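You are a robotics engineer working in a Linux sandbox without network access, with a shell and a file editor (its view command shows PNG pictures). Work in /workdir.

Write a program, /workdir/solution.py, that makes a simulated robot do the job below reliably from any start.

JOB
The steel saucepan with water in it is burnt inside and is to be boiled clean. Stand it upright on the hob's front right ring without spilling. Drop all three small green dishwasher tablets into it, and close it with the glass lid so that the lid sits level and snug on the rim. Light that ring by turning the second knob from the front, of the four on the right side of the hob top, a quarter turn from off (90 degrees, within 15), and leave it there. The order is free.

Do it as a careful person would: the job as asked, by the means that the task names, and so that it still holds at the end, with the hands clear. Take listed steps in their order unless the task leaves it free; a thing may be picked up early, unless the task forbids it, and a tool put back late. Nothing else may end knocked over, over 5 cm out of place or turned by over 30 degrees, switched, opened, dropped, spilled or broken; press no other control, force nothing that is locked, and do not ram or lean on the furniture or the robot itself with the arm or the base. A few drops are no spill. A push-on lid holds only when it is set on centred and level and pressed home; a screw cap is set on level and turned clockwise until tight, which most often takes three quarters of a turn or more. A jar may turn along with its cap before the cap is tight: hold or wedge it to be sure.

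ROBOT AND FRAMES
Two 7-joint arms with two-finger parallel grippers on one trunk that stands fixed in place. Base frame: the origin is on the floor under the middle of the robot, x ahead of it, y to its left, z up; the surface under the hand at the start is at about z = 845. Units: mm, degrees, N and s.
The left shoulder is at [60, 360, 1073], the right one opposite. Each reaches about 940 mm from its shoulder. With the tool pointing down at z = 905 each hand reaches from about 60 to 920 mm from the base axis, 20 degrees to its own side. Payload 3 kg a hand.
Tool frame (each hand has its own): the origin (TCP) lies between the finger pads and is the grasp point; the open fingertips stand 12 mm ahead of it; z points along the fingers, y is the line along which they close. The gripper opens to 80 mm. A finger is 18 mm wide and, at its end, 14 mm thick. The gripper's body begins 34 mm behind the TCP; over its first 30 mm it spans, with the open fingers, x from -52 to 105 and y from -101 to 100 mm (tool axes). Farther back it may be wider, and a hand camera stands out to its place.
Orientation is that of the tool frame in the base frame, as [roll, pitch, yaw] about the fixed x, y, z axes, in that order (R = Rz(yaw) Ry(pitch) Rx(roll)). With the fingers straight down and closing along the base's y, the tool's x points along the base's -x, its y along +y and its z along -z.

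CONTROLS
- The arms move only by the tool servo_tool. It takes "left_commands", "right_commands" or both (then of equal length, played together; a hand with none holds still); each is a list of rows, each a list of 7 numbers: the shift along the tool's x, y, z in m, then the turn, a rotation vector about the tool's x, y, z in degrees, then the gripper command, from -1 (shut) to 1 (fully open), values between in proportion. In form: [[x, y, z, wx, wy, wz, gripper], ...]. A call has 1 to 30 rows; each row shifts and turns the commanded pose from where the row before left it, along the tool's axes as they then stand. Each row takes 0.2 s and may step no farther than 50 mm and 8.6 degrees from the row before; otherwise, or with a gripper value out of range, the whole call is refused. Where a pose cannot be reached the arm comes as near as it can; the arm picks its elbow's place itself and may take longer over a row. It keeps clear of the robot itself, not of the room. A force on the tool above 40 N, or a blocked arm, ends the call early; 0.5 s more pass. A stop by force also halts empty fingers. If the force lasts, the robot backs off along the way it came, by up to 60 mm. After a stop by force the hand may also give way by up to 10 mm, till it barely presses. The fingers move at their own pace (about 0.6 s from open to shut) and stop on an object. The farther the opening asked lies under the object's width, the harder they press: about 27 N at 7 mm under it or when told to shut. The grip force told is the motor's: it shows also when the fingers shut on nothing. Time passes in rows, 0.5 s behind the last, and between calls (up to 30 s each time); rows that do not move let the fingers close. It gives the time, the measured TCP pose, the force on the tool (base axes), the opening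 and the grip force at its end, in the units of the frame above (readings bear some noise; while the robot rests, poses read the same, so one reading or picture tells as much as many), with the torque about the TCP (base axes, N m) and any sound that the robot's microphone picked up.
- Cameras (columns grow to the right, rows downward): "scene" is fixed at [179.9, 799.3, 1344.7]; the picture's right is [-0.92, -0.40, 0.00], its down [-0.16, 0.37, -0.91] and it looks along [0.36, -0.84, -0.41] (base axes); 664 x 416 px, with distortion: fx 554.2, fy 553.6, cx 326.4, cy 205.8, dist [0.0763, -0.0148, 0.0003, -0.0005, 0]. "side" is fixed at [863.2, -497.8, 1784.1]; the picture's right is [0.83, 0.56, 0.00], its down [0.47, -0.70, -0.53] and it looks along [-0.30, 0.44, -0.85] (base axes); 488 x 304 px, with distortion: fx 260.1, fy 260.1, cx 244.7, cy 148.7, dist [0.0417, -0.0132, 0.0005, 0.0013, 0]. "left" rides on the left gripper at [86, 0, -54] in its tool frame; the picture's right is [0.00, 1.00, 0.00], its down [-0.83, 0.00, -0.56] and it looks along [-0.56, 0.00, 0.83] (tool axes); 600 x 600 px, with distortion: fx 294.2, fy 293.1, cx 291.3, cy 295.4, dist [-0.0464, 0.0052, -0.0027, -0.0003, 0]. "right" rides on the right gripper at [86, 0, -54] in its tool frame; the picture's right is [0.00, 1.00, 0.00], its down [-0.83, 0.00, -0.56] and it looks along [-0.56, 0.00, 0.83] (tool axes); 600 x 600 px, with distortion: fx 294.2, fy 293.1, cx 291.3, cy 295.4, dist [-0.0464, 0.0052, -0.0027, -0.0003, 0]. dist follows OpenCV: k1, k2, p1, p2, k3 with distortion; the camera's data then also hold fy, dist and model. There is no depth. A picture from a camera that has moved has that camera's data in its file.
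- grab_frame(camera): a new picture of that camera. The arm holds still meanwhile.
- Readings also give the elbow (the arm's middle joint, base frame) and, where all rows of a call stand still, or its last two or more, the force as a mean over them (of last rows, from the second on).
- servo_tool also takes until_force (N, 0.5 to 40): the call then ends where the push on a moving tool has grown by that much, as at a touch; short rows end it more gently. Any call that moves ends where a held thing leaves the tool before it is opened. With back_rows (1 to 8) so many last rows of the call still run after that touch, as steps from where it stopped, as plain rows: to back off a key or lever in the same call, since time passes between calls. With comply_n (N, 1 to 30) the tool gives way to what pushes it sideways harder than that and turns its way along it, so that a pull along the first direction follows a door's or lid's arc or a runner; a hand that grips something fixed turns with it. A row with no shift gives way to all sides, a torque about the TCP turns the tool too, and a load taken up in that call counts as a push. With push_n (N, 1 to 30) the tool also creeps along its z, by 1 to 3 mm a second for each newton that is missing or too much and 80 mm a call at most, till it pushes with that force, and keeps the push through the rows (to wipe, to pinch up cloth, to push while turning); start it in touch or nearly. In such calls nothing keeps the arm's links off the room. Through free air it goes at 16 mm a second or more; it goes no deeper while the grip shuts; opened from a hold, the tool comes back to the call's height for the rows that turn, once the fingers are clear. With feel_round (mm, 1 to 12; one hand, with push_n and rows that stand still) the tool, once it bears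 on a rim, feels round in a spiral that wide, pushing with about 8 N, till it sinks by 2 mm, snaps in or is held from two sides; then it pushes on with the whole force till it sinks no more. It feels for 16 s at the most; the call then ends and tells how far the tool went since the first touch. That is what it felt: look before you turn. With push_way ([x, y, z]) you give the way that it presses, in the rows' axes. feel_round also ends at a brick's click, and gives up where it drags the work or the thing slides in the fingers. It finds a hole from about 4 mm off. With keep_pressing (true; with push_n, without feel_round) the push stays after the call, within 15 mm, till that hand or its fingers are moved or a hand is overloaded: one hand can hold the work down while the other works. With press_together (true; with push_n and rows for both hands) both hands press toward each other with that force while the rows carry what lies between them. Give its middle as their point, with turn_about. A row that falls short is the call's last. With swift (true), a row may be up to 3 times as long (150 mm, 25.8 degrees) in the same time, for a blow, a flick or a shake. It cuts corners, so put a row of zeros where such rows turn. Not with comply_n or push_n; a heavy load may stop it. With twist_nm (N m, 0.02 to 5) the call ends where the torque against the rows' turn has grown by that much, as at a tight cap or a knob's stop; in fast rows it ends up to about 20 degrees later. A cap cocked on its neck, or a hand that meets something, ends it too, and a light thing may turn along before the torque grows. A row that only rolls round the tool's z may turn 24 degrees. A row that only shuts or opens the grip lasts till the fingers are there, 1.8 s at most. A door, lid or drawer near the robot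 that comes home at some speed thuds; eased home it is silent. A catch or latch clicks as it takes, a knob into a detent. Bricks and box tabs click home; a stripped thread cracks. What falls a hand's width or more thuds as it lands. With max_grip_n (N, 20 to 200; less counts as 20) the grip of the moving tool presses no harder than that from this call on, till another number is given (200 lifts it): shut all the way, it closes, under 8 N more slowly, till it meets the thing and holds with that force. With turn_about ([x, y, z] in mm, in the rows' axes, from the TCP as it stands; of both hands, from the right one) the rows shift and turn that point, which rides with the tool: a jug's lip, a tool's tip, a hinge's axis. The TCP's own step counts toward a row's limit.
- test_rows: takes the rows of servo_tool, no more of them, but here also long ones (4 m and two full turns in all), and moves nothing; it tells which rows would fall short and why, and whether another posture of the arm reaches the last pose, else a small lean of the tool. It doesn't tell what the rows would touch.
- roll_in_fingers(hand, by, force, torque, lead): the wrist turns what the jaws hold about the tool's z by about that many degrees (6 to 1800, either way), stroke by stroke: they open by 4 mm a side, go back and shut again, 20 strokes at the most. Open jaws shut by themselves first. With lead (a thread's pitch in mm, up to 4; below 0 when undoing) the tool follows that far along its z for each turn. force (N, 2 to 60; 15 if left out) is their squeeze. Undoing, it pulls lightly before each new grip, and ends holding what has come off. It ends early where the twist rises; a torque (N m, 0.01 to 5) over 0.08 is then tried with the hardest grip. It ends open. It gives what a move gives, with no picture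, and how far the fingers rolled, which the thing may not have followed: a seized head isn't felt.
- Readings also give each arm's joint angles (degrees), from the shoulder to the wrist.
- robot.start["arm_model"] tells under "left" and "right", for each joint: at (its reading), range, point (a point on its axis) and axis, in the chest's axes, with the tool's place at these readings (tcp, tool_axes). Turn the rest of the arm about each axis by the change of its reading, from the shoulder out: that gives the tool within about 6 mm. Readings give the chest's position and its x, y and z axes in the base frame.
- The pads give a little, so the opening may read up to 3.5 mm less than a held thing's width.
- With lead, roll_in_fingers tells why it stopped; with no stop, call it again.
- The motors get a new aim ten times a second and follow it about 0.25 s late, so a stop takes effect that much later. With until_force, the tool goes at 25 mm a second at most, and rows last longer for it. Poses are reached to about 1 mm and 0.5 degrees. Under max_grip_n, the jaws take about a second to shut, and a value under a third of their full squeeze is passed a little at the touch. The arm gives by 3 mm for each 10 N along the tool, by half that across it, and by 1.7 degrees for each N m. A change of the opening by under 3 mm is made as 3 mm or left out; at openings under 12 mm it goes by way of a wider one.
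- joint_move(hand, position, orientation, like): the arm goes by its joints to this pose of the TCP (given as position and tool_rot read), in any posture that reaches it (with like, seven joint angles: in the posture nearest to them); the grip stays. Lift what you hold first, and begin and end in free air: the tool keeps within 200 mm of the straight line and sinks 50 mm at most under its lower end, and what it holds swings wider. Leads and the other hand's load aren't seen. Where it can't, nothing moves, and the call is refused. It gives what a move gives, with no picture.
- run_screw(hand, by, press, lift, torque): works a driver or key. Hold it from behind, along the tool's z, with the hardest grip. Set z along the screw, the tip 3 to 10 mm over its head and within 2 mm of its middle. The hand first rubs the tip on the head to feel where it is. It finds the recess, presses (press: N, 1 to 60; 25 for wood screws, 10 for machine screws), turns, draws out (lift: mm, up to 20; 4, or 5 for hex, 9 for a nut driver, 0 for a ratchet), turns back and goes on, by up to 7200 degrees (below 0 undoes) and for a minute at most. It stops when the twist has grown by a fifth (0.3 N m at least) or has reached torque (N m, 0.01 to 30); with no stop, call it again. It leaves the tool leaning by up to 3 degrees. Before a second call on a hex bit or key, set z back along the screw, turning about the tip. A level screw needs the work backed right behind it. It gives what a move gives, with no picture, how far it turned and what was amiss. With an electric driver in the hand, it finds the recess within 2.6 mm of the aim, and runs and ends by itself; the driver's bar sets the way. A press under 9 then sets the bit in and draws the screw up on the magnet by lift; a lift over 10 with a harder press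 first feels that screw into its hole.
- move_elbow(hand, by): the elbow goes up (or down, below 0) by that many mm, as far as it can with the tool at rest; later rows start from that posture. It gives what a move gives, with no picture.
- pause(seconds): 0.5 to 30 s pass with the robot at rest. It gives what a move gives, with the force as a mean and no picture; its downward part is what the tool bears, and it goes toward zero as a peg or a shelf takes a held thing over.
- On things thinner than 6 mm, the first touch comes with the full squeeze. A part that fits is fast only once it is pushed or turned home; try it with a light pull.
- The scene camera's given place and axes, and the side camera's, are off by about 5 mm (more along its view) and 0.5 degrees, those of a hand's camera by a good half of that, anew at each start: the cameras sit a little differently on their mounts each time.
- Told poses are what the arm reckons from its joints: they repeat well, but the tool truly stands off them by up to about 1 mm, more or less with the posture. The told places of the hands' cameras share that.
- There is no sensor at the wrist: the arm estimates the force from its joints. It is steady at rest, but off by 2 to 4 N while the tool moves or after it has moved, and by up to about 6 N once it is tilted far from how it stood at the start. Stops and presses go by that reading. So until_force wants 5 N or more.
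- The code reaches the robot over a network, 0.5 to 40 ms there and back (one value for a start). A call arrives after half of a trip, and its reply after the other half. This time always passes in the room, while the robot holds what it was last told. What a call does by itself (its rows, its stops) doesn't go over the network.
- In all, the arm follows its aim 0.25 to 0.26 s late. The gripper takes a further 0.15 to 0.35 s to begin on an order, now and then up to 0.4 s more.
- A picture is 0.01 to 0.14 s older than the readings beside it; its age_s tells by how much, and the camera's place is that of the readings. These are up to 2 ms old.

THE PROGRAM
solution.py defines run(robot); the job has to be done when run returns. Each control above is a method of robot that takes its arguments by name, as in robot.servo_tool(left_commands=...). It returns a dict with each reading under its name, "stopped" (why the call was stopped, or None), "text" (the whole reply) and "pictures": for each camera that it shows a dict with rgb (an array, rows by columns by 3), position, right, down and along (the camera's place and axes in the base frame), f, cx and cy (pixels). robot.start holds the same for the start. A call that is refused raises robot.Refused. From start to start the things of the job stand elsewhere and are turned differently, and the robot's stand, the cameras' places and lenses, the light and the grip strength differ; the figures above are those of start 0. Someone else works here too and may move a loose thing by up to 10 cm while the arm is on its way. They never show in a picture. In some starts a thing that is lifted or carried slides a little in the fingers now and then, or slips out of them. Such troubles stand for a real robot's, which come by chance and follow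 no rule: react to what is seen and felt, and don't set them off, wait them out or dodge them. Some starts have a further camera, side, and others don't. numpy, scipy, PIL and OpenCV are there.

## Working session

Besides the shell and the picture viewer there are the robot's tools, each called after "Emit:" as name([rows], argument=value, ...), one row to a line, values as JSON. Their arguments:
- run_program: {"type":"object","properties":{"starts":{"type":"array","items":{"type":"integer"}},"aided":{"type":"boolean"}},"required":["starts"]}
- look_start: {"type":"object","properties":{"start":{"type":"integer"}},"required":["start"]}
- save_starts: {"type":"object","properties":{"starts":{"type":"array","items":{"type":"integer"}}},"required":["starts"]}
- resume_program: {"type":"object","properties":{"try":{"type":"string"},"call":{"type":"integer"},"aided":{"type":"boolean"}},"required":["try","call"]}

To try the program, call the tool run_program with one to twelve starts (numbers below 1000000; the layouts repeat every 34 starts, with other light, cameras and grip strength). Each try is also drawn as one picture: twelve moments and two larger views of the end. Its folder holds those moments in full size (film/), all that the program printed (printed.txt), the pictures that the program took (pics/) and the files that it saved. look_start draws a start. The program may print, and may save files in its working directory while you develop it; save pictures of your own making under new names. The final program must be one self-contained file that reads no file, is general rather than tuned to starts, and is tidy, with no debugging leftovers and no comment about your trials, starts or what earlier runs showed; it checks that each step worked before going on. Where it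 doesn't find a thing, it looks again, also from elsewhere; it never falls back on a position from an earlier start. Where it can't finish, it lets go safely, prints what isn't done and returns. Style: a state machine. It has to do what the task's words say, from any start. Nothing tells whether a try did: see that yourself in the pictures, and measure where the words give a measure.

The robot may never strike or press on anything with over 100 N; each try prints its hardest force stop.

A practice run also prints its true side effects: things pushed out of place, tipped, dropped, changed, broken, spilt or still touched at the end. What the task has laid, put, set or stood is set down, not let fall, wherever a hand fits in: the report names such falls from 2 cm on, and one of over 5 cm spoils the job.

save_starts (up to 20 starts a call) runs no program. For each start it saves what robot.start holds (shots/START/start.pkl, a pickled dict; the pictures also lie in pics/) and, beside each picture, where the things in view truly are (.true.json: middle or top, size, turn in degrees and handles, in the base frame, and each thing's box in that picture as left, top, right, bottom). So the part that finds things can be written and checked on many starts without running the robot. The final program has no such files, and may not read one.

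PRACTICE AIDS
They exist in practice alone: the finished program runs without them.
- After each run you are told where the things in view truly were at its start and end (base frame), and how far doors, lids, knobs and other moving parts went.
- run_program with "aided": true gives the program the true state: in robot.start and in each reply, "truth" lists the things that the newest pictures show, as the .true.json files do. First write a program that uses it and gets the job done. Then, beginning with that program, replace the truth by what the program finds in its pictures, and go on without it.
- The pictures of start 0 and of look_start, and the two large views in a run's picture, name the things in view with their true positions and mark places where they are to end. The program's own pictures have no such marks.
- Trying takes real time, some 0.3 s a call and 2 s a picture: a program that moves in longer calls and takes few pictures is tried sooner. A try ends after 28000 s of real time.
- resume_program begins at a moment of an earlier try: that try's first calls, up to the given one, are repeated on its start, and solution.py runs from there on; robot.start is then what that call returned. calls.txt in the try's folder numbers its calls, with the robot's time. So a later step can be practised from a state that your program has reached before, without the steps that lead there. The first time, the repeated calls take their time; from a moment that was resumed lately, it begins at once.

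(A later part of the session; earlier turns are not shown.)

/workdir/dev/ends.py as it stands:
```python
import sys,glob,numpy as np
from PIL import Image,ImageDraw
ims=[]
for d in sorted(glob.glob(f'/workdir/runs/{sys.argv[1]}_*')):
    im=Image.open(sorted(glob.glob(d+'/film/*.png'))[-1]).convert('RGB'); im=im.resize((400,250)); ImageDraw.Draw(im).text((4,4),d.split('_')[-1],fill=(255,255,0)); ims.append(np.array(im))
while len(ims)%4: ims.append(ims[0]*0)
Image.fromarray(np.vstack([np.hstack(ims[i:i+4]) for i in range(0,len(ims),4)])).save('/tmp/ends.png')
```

View /tmp/ends.png

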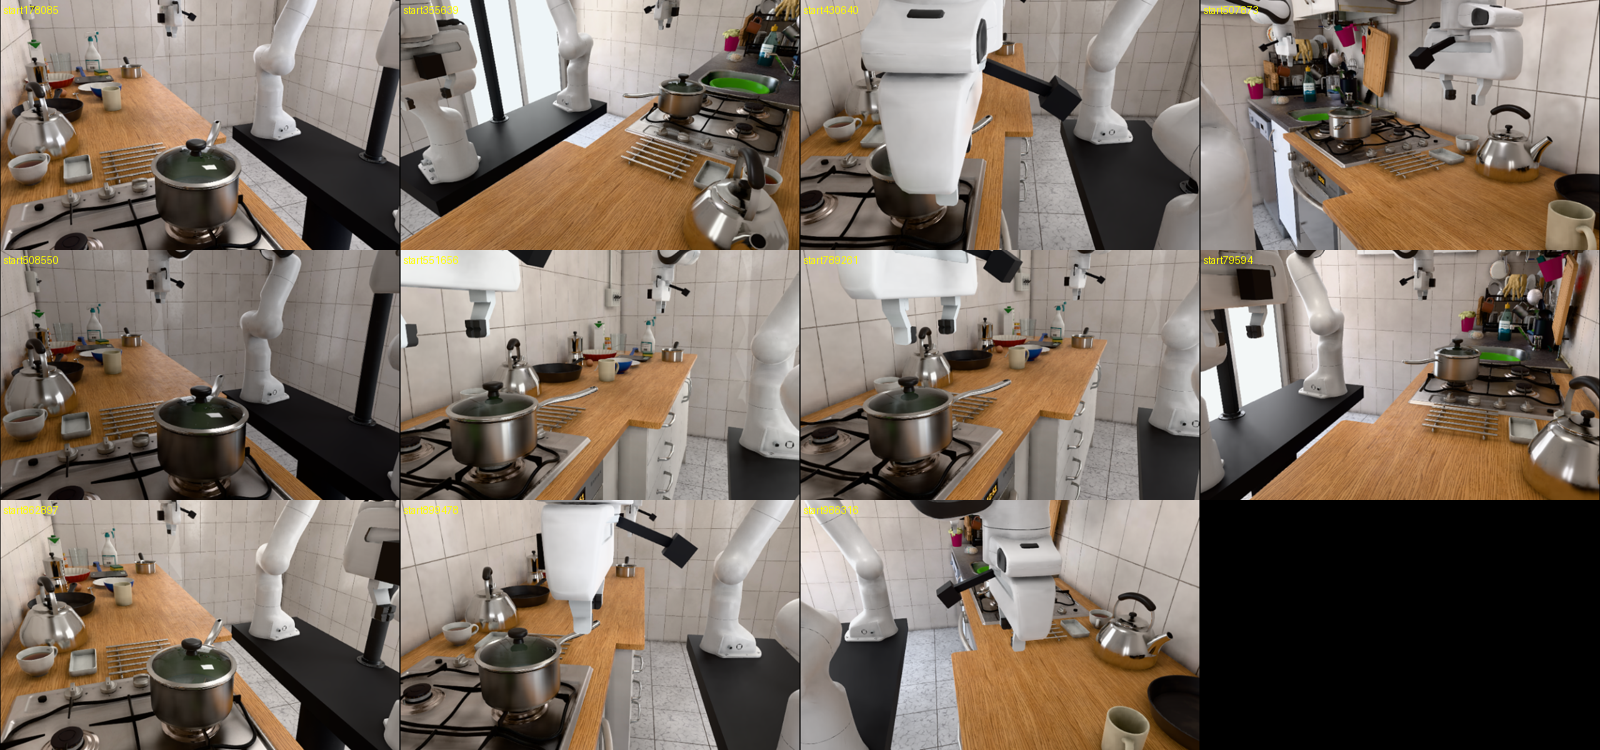

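Emit:
run_program(starts=[986023,84562,551099,784569,412959,222702,206348,321953,992235,686109])

```text
start 986023: the program ran to its end; ended at 314 s after 155 calls; force stops 0; side effects: none; picture: runs/037_start986023/film.png
truly, at the start (base frame, mm): saucepan middle [599.0, -243.0, 894.0], turned 179.0 degrees; front right ring top [643.0, 347.0, 893.0], turned -90.0 degrees; dishwasher tablet middle [485.0, 123.0, 852.0], turned 115.0 degrees; dishwasher tablet middle [575.0, -106.0, 852.0], turned -121.0 degrees; dishwasher tablet middle [481.0, -119.0, 852.0], turned -75.0 degrees; saucepan lid middle [700.0, 29.0, 894.0], turned -90.0 degrees; front right hob knob middle [724.0, 174.0, 864.0], turned to 0.0 degrees (shut 0.0, open 160.0); front left hob knob middle [643.0, 174.0, 864.0], turned to 0.0 degrees (shut 0.0, open 160.0); medium burner cap middle [643.0, 347.0, 878.0], turned -90.0 degrees; pan support middle [762.0, 348.0, 871.0], turned -90.0 degrees; back left hob knob middle [804.0, 174.0, 864.0], turned to 0.0 degrees (shut 0.0, open 160.0); mug middle [690.0, -560.0, 892.0], turned -120.0 degrees; steel trivet middle [701.0, 29.0, 855.0], turned -90.0 degrees; kettle lid middle [954.0, -185.0, 982.0], turned 110.0 degrees; back right hob knob middle [884.0, 174.0, 864.0], turned to 0.0 degrees (shut 0.0, open 160.0); small burner cap middle [884.0, 351.0, 878.0], turned -90.0 degrees
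truly, at the end (base frame, mm): saucepan middle [591.0, 275.0, 942.0], turned -126.0 degrees; front right ring top [643.0, 347.0, 893.0], turned -90.0 degrees; dishwasher tablet middle [625.0, 322.0, 905.0], turned 145.0 degrees; dishwasher tablet middle [614.0, 375.0, 905.0], turned 43.0 degrees; dishwasher tablet middle [685.0, 353.0, 905.0], turned -6.0 degrees; saucepan lid middle [640.0, 342.0, 1009.0], turned -86.0 degrees; front right hob knob middle [724.0, 174.0, 864.0], turned to 88.7 degrees (shut 0.0, open 160.0); large burner cap middle [641.0, 577.0, 878.0], turned -90.0 degrees; mug middle [690.0, -560.0, 892.0], turned -120.0 degrees; medium burner cap middle [643.0, 347.0, 878.0], turned -90.0 degrees; oven timer dial middle [469.0, 617.0, 756.0], turned to 0.0 degrees (shut 0.0, open 270.0); oven mode dial middle [469.0, 453.0, 756.0], turned to 0.0 degrees (shut 0.0, open 200.0); cereal bowl middle [700.0, -730.0, 879.0], turned -90.0 degrees; pan support middle [762.0, 574.0, 871.0], turned -90.0 degrees; oven temperature dial middle [469.0, 386.0, 756.0], turned to 0.0 degrees (shut 0.0, open 260.0)
truly, parts that move: front right hob knob turns from 0 (shut) to 160 (open) degrees: 0 at the start, 0 to 88.7 on the way, 88.7 at the end; front left hob knob turns from 0 (shut) to 160 (open) degrees: 0 at the start, 0 to 0 on the way, 0 at the end; back left hob knob turns from 0 (shut) to 160 (open) degrees: 0 at the start, 0 to 0 on the way, 0 at the end; back right hob knob turns from 0 (shut) to 160 (open) degrees: 0 at the start, 0 to 0 on the way, 0 at the end; oven temperature dial turns from 0 (shut) to 260 (open) degrees: 0 at the start, 0 to 0 on the way, 0 at the end; oven timer dial turns from 0 (shut) to 270 (open) degrees: 0 at the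 start, 0 to 0 on the way, 0 at the end; oven mode dial turns from 0 (shut) to 200 (open) degrees: 0 at the start, 0 to 0 on the way, 0 at the end; top drawer slides from 0 (shut) to 475 (open) mm: 0 at the start, 0 to 0 on the way, 0 at the end
carry_pan: the left hand does not hold the pan's wall: its fingers are 9 mm apart
The job is done.

start 84562: the program ran to its end; ended at 237 s after 114 calls; force stops 0; side effects: none; picture: runs/037_start84562/film.png
truly, at the start (base frame, mm): saucepan middle [650.0, -383.0, 894.0], turned -90.0 degrees; front right ring top [643.0, 247.0, 893.0], turned -90.0 degrees; dishwasher tablet middle [558.0, -77.0, 852.0], turned 78.0 degrees; dishwasher tablet middle [477.0, -192.0, 852.0], turned 24.0 degrees; dishwasher tablet middle [473.0, -301.0, 852.0], turned -159.0 degrees; saucepan lid middle [700.0, -71.0, 894.0], turned -90.0 degrees; front right hob knob middle [724.0, 74.0, 864.0], turned to 0.0 degrees (shut 0.0, open 160.0); front left hob knob middle [643.0, 74.0, 864.0], turned to 0.0 degrees (shut 0.0, open 160.0); medium burner cap middle [643.0, 247.0, 878.0], turned -90.0 degrees; kettle lid middle [954.0, -284.0, 982.0], turned 110.0 degrees; steel trivet middle [701.0, -71.0, 855.0], turned -90.0 degrees
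truly, at the end (base frame, mm): saucepan middle [591.0, 177.0, 942.0], turned -125.0 degrees; front right ring top [643.0, 247.0, 893.0], turned -90.0 degrees; dishwasher tablet middle [641.0, 203.0, 905.0], turned -27.0 degrees; dishwasher tablet middle [679.0, 224.0, 905.0], turned -100.0 degrees; dishwasher tablet middle [618.0, 293.0, 905.0], turned 129.0 degrees; saucepan lid middle [640.0, 245.0, 1009.0], turned -90.0 degrees; front right hob knob middle [724.0, 74.0, 864.0], turned to 88.5 degrees (shut 0.0, open 160.0); large burner cap middle [641.0, 477.0, 878.0], turned -90.0 degrees; mug middle [690.0, -660.0, 892.0], turned -120.0 degrees; pan support middle [762.0, 475.0, 871.0], turned -90.0 degrees
truly, parts that move: front right hob knob turns from 0 (shut) to 160 (open) degrees: 0 at the start, 0 to 88.5 on the way, 88.5 at the end; front left hob knob turns from 0 (shut) to 160 (open) degrees: 0 at the start, 0 to 0 on the way, 0 at the end; oven temperature dial turns from 0 (shut) to 260 (open) degrees: 0 at the start, 0 to 0 on the way, 0 at the end; oven mode dial turns from 0 (shut) to 200 (open) degrees: 0 at the start, 0 to 0 on the way, 0 at the end; back left hob knob turns from 0 (shut) to 160 (open) degrees: 0 at the start, 0 to 0 on the way, 0 at the end; back right hob knob turns from 0 (shut) to 160 (open) degrees: 0 at the start, 0 to 0 on the way, 0 at the end; ignition button slides from 0 (shut) to 3 (open) mm: -0 at the start, -0 to -0 on the way, -0 at the end
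The job is done.

start 551099: the program ran to its end; ended at 253 s after 118 calls; force stops 0; side effects: none; picture: runs/037_start551099/film.png
truly, at the start (base frame, mm): saucepan middle [583.0, -344.0, 894.0], turned -1.0 degrees; front right ring top [643.0, 247.0, 893.0], turned -90.0 degrees; dishwasher tablet middle [573.0, -56.0, 852.0], turned 4.0 degrees; dishwasher tablet middle [471.0, -80.0, 852.0], turned 169.0 degrees; dishwasher tablet middle [485.0, 27.0, 852.0], turned 168.0 degrees; saucepan lid middle [700.0, -71.0, 894.0], turned -90.0 degrees; front right hob knob middle [724.0, 74.0, 864.0], turned to 0.0 degrees (shut 0.0, open 160.0); medium burner cap middle [643.0, 247.0, 878.0], turned -90.0 degrees; front left hob knob middle [643.0, 74.0, 864.0], turned to 0.0 degrees (shut 0.0, open 160.0); pan support middle [762.0, 248.0, 871.0], turned -90.0 degrees; back left hob knob middle [804.0, 74.0, 864.0], turned to 0.0 degrees (shut 0.0, open 160.0)
truly, at the end (base frame, mm): saucepan middle [593.0, 179.0, 942.0], turned -125.0 degrees; front right ring top [643.0, 247.0, 893.0], turned -90.0 degrees; dishwasher tablet middle [679.0, 254.0, 905.0], turned -179.0 degrees; dishwasher tablet middle [627.0, 294.0, 905.0], turned 26.0 degrees; dishwasher tablet middle [618.0, 218.0, 905.0], turned -30.0 degrees; saucepan lid middle [641.0, 246.0, 1009.0], turned -90.0 degrees; front right hob knob middle [724.0, 74.0, 864.0], turned to 89.9 degrees (shut 0.0, open 160.0); large burner cap middle [641.0, 477.0, 878.0], turned -90.0 degrees; mug middle [690.0, -660.0, 892.0], turned -120.0 degrees; oven timer dial middle [469.0, 517.0, 756.0], turned to 0.0 degrees (shut 0.0, open 270.0); pan support middle [762.0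, 475.0, 871.0], turned -90.0 degrees
truly, parts that move: front right hob knob turns from 0 (shut) to 160 (open) degrees: 0 at the start, 0 to 89.9 on the way, 89.9 at the end; front left hob knob turns from 0 (shut) to 160 (open) degrees: 0 at the start, 0 to 0 on the way, 0 at the end; back left hob knob turns from 0 (shut) to 160 (open) degrees: 0 at the start, 0 to 0 on the way, 0 at the end; oven temperature dial turns from 0 (shut) to 260 (open) degrees: 0 at the start, 0 to 0 on the way, 0 at the end; oven mode dial turns from 0 (shut) to 200 (open) degrees: 0 at the start, 0 to 0 on the way, 0 at the end; back right hob knob turns from 0 (shut) to 160 (open) degrees: 0 at the start, 0 to 0 on the way, 0 at the end; oven timer dial turns from 0 (shut) to 270 (open) degrees: 0 at the start, 0 to 0 on the way, 0 at the end; top drawer slides from 0 (shut) to 475 (open) mm: 0 at the start, 0 to 0 on the way, 0 at the end
The job is done.

start 784569: the program ran to its end; ended at 243 s after 115 calls; force stops 0; side effects: none; picture: runs/037_start784569/film.png
truly, at the start (base frame, mm): saucepan middle [569.0, -273.0, 894.0], turned 175.0 degrees; front right ring top [643.0, 347.0, 893.0], turned -90.0 degrees; dishwasher tablet middle [550.0, -86.0, 852.0], turned 93.0 degrees; dishwasher tablet middle [612.0, -114.0, 852.0], turned 74.0 degrees; dishwasher tablet middle [390.0, -107.0, 852.0], turned 162.0 degrees; saucepan lid middle [700.0, 29.0, 894.0], turned -90.0 degrees; front right hob knob middle [724.0, 174.0, 864.0], turned to 0.0 degrees (shut 0.0, open 160.0); medium burner cap middle [643.0, 347.0, 878.0], turned -90.0 degrees; front left hob knob middle [643.0, 174.0, 864.0], turned to 0.0 degrees (shut 0.0, open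 160.0); kettle lid middle [954.0, -184.0, 982.0], turned 110.0 degrees; pan support middle [762.0, 348.0, 871.0], turned -90.0 degrees; steel trivet middle [701.0, 29.0, 855.0], turned -90.0 degrees; mug middle [690.0, -560.0, 892.0], turned -120.0 degrees; back left hob knob middle [804.0, 174.0, 864.0], turned to 0.0 degrees (shut 0.0, open 160.0); stove kettle middle [960.0, -200.0, 957.0], turned 110.0 degrees; top drawer middle [608.0, -360.0, 737.0], slid to 0.0 (shut 0.0, open 475.0)
truly, at the end (base frame, mm): saucepan middle [591.0, 273.0, 942.0], turned -124.0 degrees; front right ring top [643.0, 347.0, 893.0], turned -90.0 degrees; dishwasher tablet middle [685.0, 350.0, 905.0], turned 93.0 degrees; dishwasher tablet middle [622.0, 395.0, 905.0], turned 134.0 degrees; dishwasher tablet middle [612.0, 330.0, 905.0], turned 145.0 degrees; saucepan lid middle [638.0, 342.0, 1009.0], turned -90.0 degrees; front right hob knob middle [724.0, 174.0, 864.0], turned to 89.3 degrees (shut 0.0, open 160.0); large burner cap middle [641.0, 577.0, 878.0], turned -90.0 degrees; mug middle [690.0, -560.0, 892.0], turned -120.0 degrees; medium burner cap middle [643.0, 347.0, 878.0], turned -90.0 degrees; oven timer dial middle [469.0, 617.0, 756.0], turned to 0.0 degrees (shut 0.0, open 270.0); oven mode dial middle [469.0, 453.0, 756.0], turned to 0.0 degrees (shut 0.0, open 200.0); cereal bowl middle [700.0, -730.0, 879.0], turned -90.0 degrees; pan support middle [762.0, 575.0, 871.0], turned -90.0 degrees; oven temperature dial middle [469.0, 386.0, 756.0], turned to 0.0 degrees (shut 0.0, open 260.0)
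truly, parts that move: front right hob knob turns from 0 (shut) to 160 (open) degrees: 0 at the start, 0 to 89.3 on the way, 89.3 at the end; front left hob knob turns from 0 (shut) to 160 (open) degrees: 0 at the start, 0 to 0 on the way, 0 at the end; back left hob knob turns from 0 (shut) to 160 (open) degrees: 0 at the start, 0 to 0 on the way, 0 at the end; top drawer slides from 0 (shut) to 475 (open) mm: 0 at the start, 0 to 0 on the way, 0 at the end; oven temperature dial turns from 0 (shut) to 260 (open) degrees: 0 at the start, 0 to 0 on the way, 0 at the end; back right hob knob turns from 0 (shut) to 160 (open) degrees: 0 at the start, 0 to 0 on the way, 0 at the end; oven timer dial turns from 0 (shut) to 270 (open) degrees: 0 at the start, 0 to 0 on the way, 0 at the end; oven mode dial turns from 0 (shut) to 200 (open) degrees: 0 at the start, 0 to 0 on the way, 0 at the end
The job is done.

start 412959: the program ran to its end; ended at 285 s after 136 calls; force stops 0; side effects: none; picture: runs/037_start412959/film.png
truly, at the start (base frame, mm): saucepan middle [600.0, -333.0, 894.0], turned -90.0 degrees; front right ring top [593.0, 297.0, 893.0], turned -90.0 degrees; dishwasher tablet middle [427.0, 232.0, 852.0], turned 175.0 degrees; dishwasher tablet middle [493.0, 14.0, 852.0], turned -54.0 degrees; dishwasher tablet middle [377.0, -145.0, 852.0], turned 38.0 degrees; saucepan lid middle [650.0, -21.0, 894.0], turned -90.0 degrees; front right hob knob middle [674.0, 124.0, 864.0], turned to 0.0 degrees (shut 0.0, open 160.0); medium burner cap middle [593.0, 297.0, 878.0], turned -90.0 degrees; front left hob knob middle [593.0, 124.0, 864.0], turned to 0.0 degrees (shut 0.0, open 160.0); pan support middle [712.0,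 298.0, 871.0], turned -90.0 degrees; back left hob knob middle [754.0, 124.0, 864.0], turned to 0.0 degrees (shut 0.0, open 160.0); steel trivet middle [651.0, -21.0, 855.0], turned -90.0 degrees; small burner cap middle [834.0, 301.0, 878.0], turned -90.0 degrees; back right hob knob middle [834.0, 124.0, 864.0], turned to 0.0 degrees (shut 0.0, open 160.0); ignition button middle [900.0, 124.0, 859.0], slid to -0.0 (shut 0.0, open 3.0); large burner cap middle [591.0, 527.0, 878.0], turned -90.0 degrees
truly, at the end (base frame, mm): saucepan middle [540.0, 227.0, 942.0], turned -125.0 degrees; front right ring top [593.0, 297.0, 893.0], turned -90.0 degrees; dishwasher tablet middle [575.0, 274.0, 905.0], turned 27.0 degrees; dishwasher tablet middle [615.0, 295.0, 905.0], turned -109.0 degrees; dishwasher tablet middle [542.0, 317.0, 905.0], turned -12.0 degrees; saucepan lid middle [588.0, 294.0, 1009.0], turned -89.0 degrees; front right hob knob middle [674.0, 124.0, 864.0], turned to 90.0 degrees (shut 0.0, open 160.0); large burner cap middle [591.0, 527.0, 878.0], turned -90.0 degrees; mug middle [640.0, -610.0, 892.0], turned -120.0 degrees; pan support middle [712.0, 524.0, 871.0], turned -90.0 degrees; medium burner cap middle [593.0, 297.0, 878.0], turned -90.0 degrees; oven timer dial middle [419.0, 567.0, 756.0], turned to 0.0 degrees (shut 0.0, open 270.0); cereal bowl middle [650.0, -780.0, 879.0], turned -90.0 degrees; oven mode dial middle [419.0, 403.0, 756.0], turned to 0.0 degrees (shut 0.0, open 200.0)
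truly, parts that move: front right hob knob turns from 0 (shut) to 160 (open) degrees: 0 at the start, 0 to 90 on the way, 90 at the end; front left hob knob turns from 0 (shut) to 160 (open) degrees: 0 at the start, 0 to 0 on the way, 0 at the end; back left hob knob turns from 0 (shut) to 160 (open) degrees: 0 at the start, 0 to 0 on the way, 0 at the end; back right hob knob turns from 0 (shut) to 160 (open) degrees: 0 at the start, 0 to 0 on the way, 0 at the end; ignition button slides from 0 (shut) to 3 (open) mm: -0 at the start, -0 to -0 on the way, -0 at the end; oven timer dial turns from 0 (shut) to 270 (open) degrees: 0 at the start, 0 to 0 on the way, 0 at the end; oven mode dial turns from 0 (shut) to 200 (open) degrees: 0 at the start, 0 to 0 on the way, 0 at the end; oven temperature dial turns from 0 (shut) to 260 (open) degrees: 0 at the start, 0 to 0 on the way, 0 at the end
fetch_lid: stopped in row 2 (left hand): the held thing left the tool; the commanded pose is now the measured one
The job is done.

start 222702: the program ran to its end; ended at 216 s after 108 calls; force stops 0; side effects: none; picture: runs/037_start222702/film.png
truly, at the start (base frame, mm): saucepan middle [454.0, -314.0, 894.0], turned -85.0 degrees; front right ring top [593.0, 347.0, 893.0], turned -90.0 degrees; dishwasher tablet middle [515.0, -29.0, 852.0], turned -40.0 degrees; dishwasher tablet middle [672.0, -131.0, 852.0], turned 171.0 degrees; dishwasher tablet middle [358.0, -98.0, 852.0], turned 41.0 degrees; saucepan lid middle [650.0, 29.0, 894.0], turned -90.0 degrees; front right hob knob middle [674.0, 174.0, 864.0], turned to 0.0 degrees (shut 0.0, open 160.0); medium burner cap middle [593.0, 347.0, 878.0], turned -90.0 degrees; front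 left hob knob middle [593.0, 174.0, 864.0], turned to 0.0 degrees (shut 0.0, open 160.0); pan support middle [712.0, 348.0, 871.0], turned -90.0 degrees; back left hob knob middle [754.0, 174.0, 864.0], turned to 0.0 degrees (shut 0.0, open 160.0); small burner cap middle [834.0, 351.0, 878.0], turned -90.0 degrees; steel trivet middle [651.0, 29.0, 855.0], turned -90.0 degrees; back right hob knob middle [834.0, 174.0, 864.0], turned to 0.0 degrees (shut 0.0, open 160.0)
truly, at the end (base frame, mm): saucepan middle [542.0, 273.0, 942.0], turned -125.0 degrees; front right ring top [593.0, 347.0, 893.0], turned -90.0 degrees; dishwasher tablet middle [631.0, 331.0, 905.0], turned -104.0 degrees; dishwasher tablet middle [564.0, 312.0, 905.0], turned 141.0 degrees; dishwasher tablet middle [577.0, 369.0, 905.0], turned 23.0 degrees; saucepan lid middle [590.0, 342.0, 1009.0], turned -90.0 degrees; front right hob knob middle [674.0, 174.0, 864.0], turned to 89.3 degrees (shut 0.0, open 160.0); large burner cap middle [591.0, 577.0, 878.0], turned -90.0 degrees; mug middle [640.0, -560.0, 892.0], turned -120.0 degrees; medium burner cap middle [593.0, 347.0, 878.0], turned -90.0 degrees; cereal bowl middle [650.0, -730.0, 879.0], turned -90.0 degrees; pan support middle [712.0, 574.0, 871.0], turned -90.0 degrees; oven mode dial middle [419.0, 453.0, 756.0], turned to 0.0 degrees (shut 0.0, open 200.0); oven temperature dial middle [419.0, 386.0, 756.0], turned to 0.0 degrees (shut 0.0, open 260.0)
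truly, parts that move: front right hob knob turns from 0 (shut) to 160 (open) degrees: 0 at the start, 0 to 89.3 on the way, 89.3 at the end; front left hob knob turns from 0 (shut) to 160 (open) degrees: 0 at the start, 0 to 0 on the way, 0 at the end; back left hob knob turns from 0 (shut) to 160 (open) degrees: 0 at the start, 0 to 0 on the way, 0 at the end; back right hob knob turns from 0 (shut) to 160 (open) degrees: 0 at the start, 0 to 0 on the way, 0 at the end; oven mode dial turns from 0 (shut) to 200 (open) degrees: 0 at the start, 0 to 0 on the way, 0 at the end; oven temperature dial turns from 0 (shut) to 260 (open) degrees: 0 at the start, 0 to 0 on the way, 0 at the end; top drawer slides from 0 (shut) to 475 (open) mm: 0 at the start, 0 to 0 on the way, 0 at the end; second drawer slides from 0 (shut) to 475 (open) mm: 0 at the start, 0 to 0 on the way, 0 at the end
The job is done.

start 206348: the program ran to its end; ended at 218 s after 106 calls; force stops 0; side effects: none; picture: runs/037_start206348/film.png
truly, at the start (base frame, mm): saucepan middle [454.0, -314.0, 894.0], turned -85.0 degrees; front right ring top [593.0, 347.0, 893.0], turned -90.0 degrees; dishwasher tablet middle [515.0, -29.0, 852.0], turned -40.0 degrees; dishwasher tablet middle [672.0, -131.0, 852.0], turned 171.0 degrees; dishwasher tablet middle [358.0, -98.0, 852.0], turned 41.0 degrees; saucepan lid middle [650.0, 29.0, 894.0], turned -90.0 degrees; front right hob knob middle [674.0, 174.0, 864.0], turned to 0.0 degrees (shut 0.0, open 160.0); front left hob knob middle [593.0, 174.0, 864.0], turned to 0.0 degrees (shut 0.0, open 160.0); medium burner cap middle [593.0, 347.0, 878.0], turned -90.0 degrees; kettle lid middle [904.0, -185.0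, 982.0], turned 110.0 degrees; back left hob knob middle [754.0, 174.0, 864.0], turned to 0.0 degrees (shut 0.0, open 160.0); hood visor middle [773.0, 419.0, 1523.0], slid to 0.0 (shut 0.0, open 140.0); pan support middle [712.0, 348.0, 871.0], turned -90.0 degrees; steel trivet middle [651.0, 29.0, 855.0], turned -90.0 degrees; stove kettle middle [910.0, -200.0, 957.0], turned 110.0 degrees; back right hob knob middle [834.0, 174.0, 864.0], turned to 0.0 degrees (shut 0.0, open 160.0)
truly, at the end (base frame, mm): saucepan middle [541.0, 274.0, 942.0], turned -125.0 degrees; front right ring top [593.0, 347.0, 893.0], turned -90.0 degrees; dishwasher tablet middle [612.0, 287.0, 905.0], turned 88.0 degrees; dishwasher tablet middle [571.0, 312.0, 905.0], turned 146.0 degrees; dishwasher tablet middle [574.0, 370.0, 905.0], turned 22.0 degrees; saucepan lid middle [590.0, 342.0, 1009.0], turned -87.0 degrees; front right hob knob middle [674.0, 174.0, 864.0], turned to 89.8 degrees (shut 0.0, open 160.0); large burner cap middle [591.0, 577.0, 878.0], turned -90.0 degrees; mug middle [640.0, -560.0, 892.0], turned -120.0 degrees; medium burner cap middle [593.0, 347.0, 878.0], turned -90.0 degrees; cereal bowl middle [650.0, -730.0, 879.0], turned -90.0 degrees; pan support middle [712.0, 574.0, 871.0], turned -90.0 degrees; oven timer dial middle [419.0, 617.0, 756.0], turned to 0.0 degrees (shut 0.0, open 270.0); oven mode dial middle [419.0, 453.0, 756.0], turned to 0.0 degrees (shut 0.0, open 200.0); oven temperature dial middle [419.0, 386.0, 756.0], turned to 0.0 degrees (shut 0.0, open 260.0)
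truly, parts that move: front right hob knob turns from 0 (shut) to 160 (open) degrees: 0 at the start, 0 to 89.8 on the way, 89.8 at the end; front left hob knob turns from 0 (shut) to 160 (open) degrees: 0 at the start, 0 to 0 on the way, 0 at the end; back left hob knob turns from 0 (shut) to 160 (open) degrees: 0 at the start, 0 to 0 on the way, 0 at the end; hood visor slides from 0 (shut) to 140 (open) mm: 0 at the start, 0 to 0 on the way, 0 at the end; back right hob knob turns from 0 (shut) to 160 (open) degrees: 0 at the start, 0 to 0 on the way, 0 at the end; oven timer dial turns from 0 (shut) to 270 (open) degrees: 0 at the start, 0 to 0 on the way, 0 at the end; oven mode dial turns from 0 (shut) to 200 (open) degrees: 0 at the start, 0 to 0 on the way, 0 at the end; oven temperature dial turns from 0 (shut) to 260 (open) degrees: 0 at the start, 0 to 0 on the way, 0 at the end
The job is done.

start 321953: the program ran to its end; ended at 214 s after 104 calls; force stops 0; side effects: none; picture: runs/037_start321953/film.png
truly, at the start (base frame, mm): saucepan middle [600.0, -283.0, 894.0], turned -90.0 degrees; front right ring top [593.0, 347.0, 893.0], turned -90.0 degrees; dishwasher tablet middle [473.0, 0.0, 852.0], turned 122.0 degrees; dishwasher tablet middle [448.0, -194.0, 852.0], turned -14.0 degrees; dishwasher tablet middle [397.0, -123.0, 852.0], turned -86.0 degrees; saucepan lid middle [650.0, 29.0, 894.0], turned -90.0 degrees; front right hob knob middle [674.0, 174.0, 864.0], turned to 0.0 degrees (shut 0.0, open 160.0); medium burner cap middle [593.0, 347.0, 878.0], turned -90.0 degrees; front left hob knob middle [593.0, 174.0, 864.0], turned to 0.0 degrees (shut 0.0, open 160.0); pan support middle [712.0,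 348.0, 871.0], turned -90.0 degrees; mug middle [640.0, -560.0, 892.0], turned -120.0 degrees; back left hob knob middle [754.0, 174.0, 864.0], turned to 0.0 degrees (shut 0.0, open 160.0)
truly, at the end (base frame, mm): saucepan middle [542.0, 276.0, 942.0], turned -125.0 degrees; front right ring top [593.0, 347.0, 893.0], turned -90.0 degrees; dishwasher tablet middle [570.0, 312.0, 905.0], turned 149.0 degrees; dishwasher tablet middle [573.0, 384.0, 905.0], turned -66.0 degrees; dishwasher tablet middle [625.0, 321.0, 905.0], turned -90.0 degrees; saucepan lid middle [591.0, 344.0, 1009.0], turned -90.0 degrees; front right hob knob middle [674.0, 174.0, 864.0], turned to 90.3 degrees (shut 0.0, open 160.0); large burner cap middle [591.0, 577.0, 878.0], turned -90.0 degrees; mug middle [640.0, -560.0, 892.0], turned -120.0 degrees; medium burner cap middle [593.0, 347.0, 878.0], turned -90.0 degrees; cereal bowl middle [650.0, -730.0, 879.0], turned -90.0 degrees; pan support middle [712.0, 575.0, 871.0], turned -90.0 degrees; oven temperature dial middle [419.0, 386.0, 756.0], turned to 0.0 degrees (shut 0.0, open 260.0)
truly, parts that move: front right hob knob turns from 0 (shut) to 160 (open) degrees: 0 at the start, 0 to 90.3 on the way, 90.3 at the end; front left hob knob turns from 0 (shut) to 160 (open) degrees: 0 at the start, 0 to 0 on the way, 0 at the end; back left hob knob turns from 0 (shut) to 160 (open) degrees: 0 at the start, 0 to 0 on the way, 0 at the end; back right hob knob turns from 0 (shut) to 160 (open) degrees: 0 at the start, 0 to 0 on the way, 0 at the end; oven temperature dial turns from 0 (shut) to 260 (open) degrees: 0 at the start, 0 to 0 on the way, 0 at the end; second drawer slides from 0 (shut) to 475 (open) mm: 0 at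 the start, 0 to 0 on the way, 0 at the end; third drawer slides from 0 (shut) to 475 (open) mm: 0 at the start, 0 to 0 on the way, 0 at the end; ignition button slides from 0 (shut) to 3 (open) mm: -0 at the start, -0 to -0 on the way, -0 at the end
The job is done.

start 992235: the program ran to its end; ended at 245 s after 115 calls; force stops 0; side effects: none; picture: runs/037_start992235/film.png
truly, at the start (base frame, mm): saucepan middle [558.0, -405.0, 894.0], turned -178.0 degrees; front right ring top [643.0, 247.0, 893.0], turned -90.0 degrees; dishwasher tablet middle [429.0, -209.0, 852.0], turned -60.0 degrees; dishwasher tablet middle [479.0, 23.0, 852.0], turned -124.0 degrees; dishwasher tablet middle [589.0, -216.0, 852.0], turned 24.0 degrees; saucepan lid middle [700.0, -71.0, 894.0], turned -90.0 degrees; front right hob knob middle [724.0, 74.0, 864.0], turned to 0.0 degrees (shut 0.0, open 160.0); medium burner cap middle [643.0, 247.0, 878.0], turned -90.0 degrees; front left hob knob middle [643.0, 74.0, 864.0], turned to 0.0 degrees (shut 0.0, open 160.0)
truly, at the end (base frame, mm): saucepan middle [593.0, 181.0, 942.0], turned -125.0 degrees; front right ring top [643.0, 247.0, 893.0], turned -90.0 degrees; dishwasher tablet middle [694.0, 268.0, 905.0], turned -119.0 degrees; dishwasher tablet middle [623.0, 232.0, 905.0], turned -114.0 degrees; dishwasher tablet middle [631.0, 299.0, 905.0], turned -162.0 degrees; saucepan lid middle [641.0, 248.0, 1009.0], turned -90.0 degrees; front right hob knob middle [724.0, 74.0, 864.0], turned to 88.6 degrees (shut 0.0, open 160.0); large burner cap middle [641.0, 477.0, 878.0], turned -90.0 degrees; mug middle [690.0, -660.0, 892.0], turned -120.0 degrees; oven timer dial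 middle [469.0, 517.0, 756.0], turned to 0.0 degrees (shut 0.0, open 270.0); pan support middle [762.0, 475.0, 871.0], turned -90.0 degrees
truly, parts that move: front right hob knob turns from 0 (shut) to 160 (open) degrees: 0 at the start, 0 to 88.6 on the way, 88.6 at the end; front left hob knob turns from 0 (shut) to 160 (open) degrees: 0 at the start, 0 to 0 on the way, 0 at the end; oven temperature dial turns from 0 (shut) to 260 (open) degrees: 0 at the start, 0 to 0 on the way, 0 at the end; oven mode dial turns from 0 (shut) to 200 (open) degrees: 0 at the start, 0 to 0 on the way, 0 at the end; back left hob knob turns from 0 (shut) to 160 (open) degrees: 0 at the start, 0 to 0 on the way, 0 at the end; back right hob knob turns from 0 (shut) to 160 (open) degrees: 0 at the start, 0 to 0 on the way, 0 at the end; oven timer dial turns from 0 (shut) to 270 (open) degrees: 0 at the start, 0 to 0 on the way, 0 at the end; top drawer slides from 0 (shut) to 475 (open) mm: 0 at the start, 0 to 0 on the way, 0 at the end
The job is done.

start 686109: the program ran to its end; ended at 235 s after 115 calls; force stops 0; side effects: none; picture: runs/037_start686109/film.png
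truly, at the start (base frame, mm): saucepan middle [599.0, -243.0, 894.0], turned 179.0 degrees; front right ring top [643.0, 347.0, 893.0], turned -90.0 degrees; dishwasher tablet middle [485.0, 123.0, 852.0], turned 115.0 degrees; dishwasher tablet middle [575.0, -106.0, 852.0], turned -121.0 degrees; dishwasher tablet middle [481.0, -119.0, 852.0], turned -75.0 degrees; saucepan lid middle [700.0, 29.0, 894.0], turned -90.0 degrees; front right hob knob middle [724.0, 174.0, 864.0], turned to 0.0 degrees (shut 0.0, open 160.0); front left hob knob middle [643.0, 174.0, 864.0], turned to 0.0 degrees (shut 0.0, open 160.0); kettle lid middle [954.0, -185.0, 982.0], turned 110.0 degrees; medium burner cap middle [643.0, 347.0, 878.0], turned -90.0 degrees; steel trivet middle [701.0, 29.0, 855.0], turned -90.0 degrees
truly, at the end (base frame, mm): saucepan middle [592.0, 276.0, 942.0], turned -125.0 degrees; front right ring top [643.0, 347.0, 893.0], turned -90.0 degrees; dishwasher tablet middle [611.0, 335.0, 905.0], turned 157.0 degrees; dishwasher tablet middle [632.0, 395.0, 905.0], turned 1.0 degrees; dishwasher tablet middle [704.0, 346.0, 905.0], turned 3.0 degrees; saucepan lid middle [641.0, 344.0, 1009.0], turned -90.0 degrees; front right hob knob middle [724.0, 174.0, 864.0], turned to 89.4 degrees (shut 0.0, open 160.0); large burner cap middle [641.0, 577.0, 878.0], turned -90.0 degrees; mug middle [690.0, -560.0, 892.0], turned -120.0 degrees; medium burner cap middle [643.0, 347.0, 878.0], turned -90.0 degrees; oven timer dial middle [469.0, 617.0, 756.0], turned to 0.0 degrees (shut 0.0, open 270.0); oven mode dial middle [469.0, 453.0, 756.0], turned to 0.0 degrees (shut 0.0, open 200.0); cereal bowl middle [700.0, -730.0, 879.0], turned -90.0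 degrees; pan support middle [762.0, 574.0, 871.0], turned -90.0 degrees; oven temperature dial middle [469.0, 386.0, 756.0], turned to 0.0 degrees (shut 0.0, open 260.0)
truly, parts that move: front right hob knob turns from 0 (shut) to 160 (open) degrees: 0 at the start, 0 to 89.4 on the way, 89.4 at the end; front left hob knob turns from 0 (shut) to 160 (open) degrees: 0 at the start, 0 to 0 on the way, 0 at the end; back left hob knob turns from 0 (shut) to 160 (open) degrees: 0 at the start, 0 to 0 on the way, 0 at the end; oven temperature dial turns from 0 (shut) to 260 (open) degrees: 0 at the start, 0 to 0 on the way, 0 at the end; back right hob knob turns from 0 (shut) to 160 (open) degrees: 0 at the start, 0 to 0 on the way, 0 at the end; oven timer dial turns from 0 (shut) to 270 (open) degrees: 0 at the start, 0 to 0 on the way, 0 at the end; oven mode dial turns from 0 (shut) to 200 (open) degrees: 0 at the start, 0 to 0 on the way, 0 at the end; top drawer slides from 0 (shut) to 475 (open) mm: 0 at the start, 0 to 0 on the way, 0 at the end
The job is done.
```

```bash
cd /workdir; md5sum solution.py; for d in runs/03[1237]_start*; do cmp -s $d/solution.py solution.py || echo "differs $d"; done; ls -d runs/03[1237]_start* | wc -l; grep -v "The job is done" runs/03[1237]_start*/printed.txt | cut -c1-170; cd dev; python3 ends.py 037
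```

```text
022863aac4c507ddc39d3f5528b760f8  solution.py
44
runs/031_start86163/printed.txt:carry_pan: stopped in row 6 (left hand): the held thing left the tool; the commanded pose is now the measured one
runs/032_start413560/printed.txt:carry_pan: stopped in row 4 (left hand): the held thing left the tool; the commanded pose is now the measured one
runs/032_start503767/printed.txt:carry_pan: the left hand does not hold the pan's wall: its fingers are 10 mm apart
runs/033_start355639/printed.txt:light_ring: stopped in row 3 (left hand): the held thing left the tool; the commanded pose is now the measured one
runs/033_start862897/printed.txt:carry_pan: stopped in row 5 (right hand): the held thing left the tool; the commanded pose is now the measured one
runs/037_start412959/printed.txt:fetch_lid: stopped in row 2 (left hand): the held thing left the tool; the commanded pose is now the measured one
runs/037_start986023/printed.txt:carry_pan: the left hand does not hold the pan's wall: its fingers are 9 mm apart
```

View /tmp/ends.png

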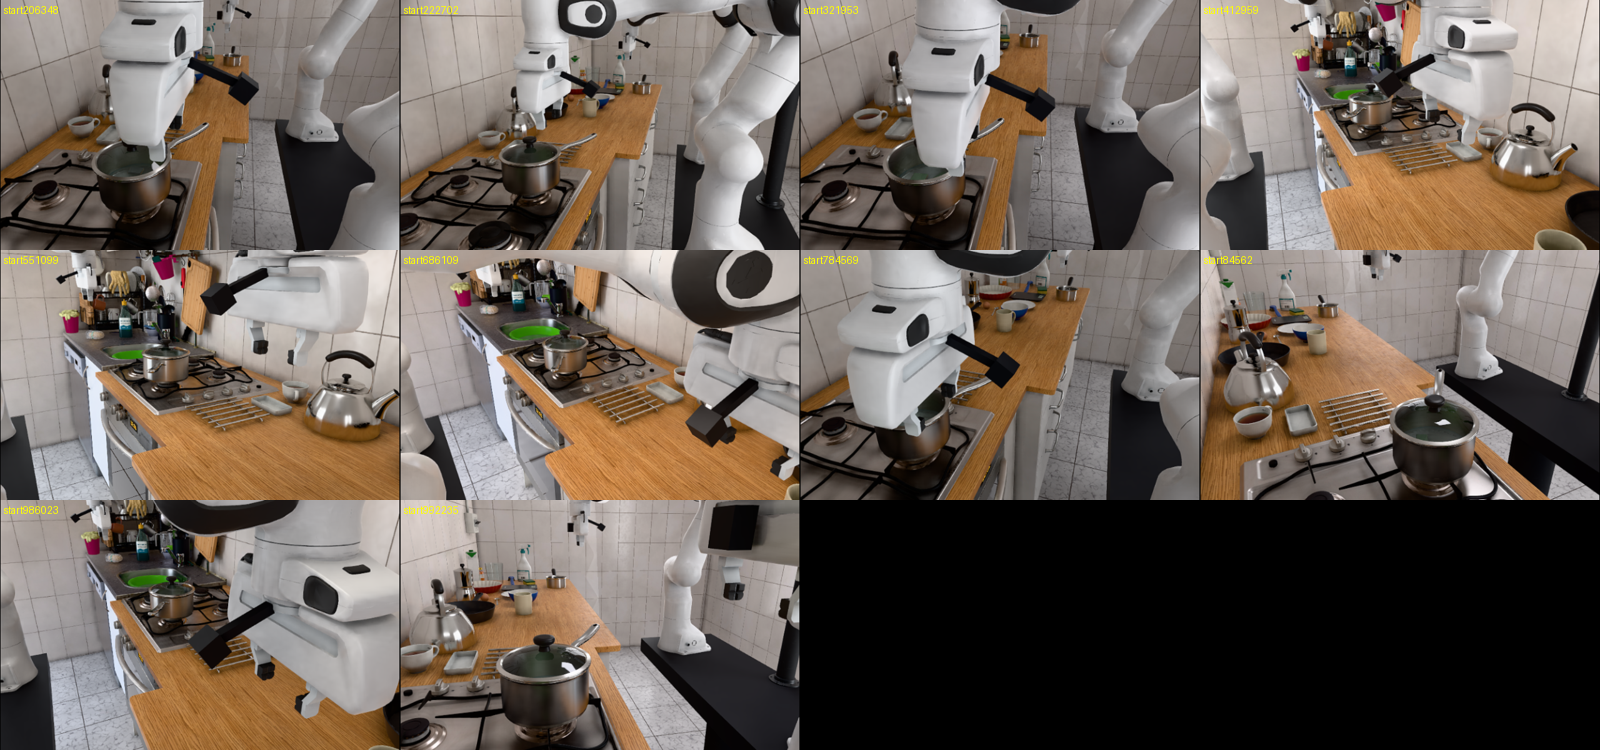

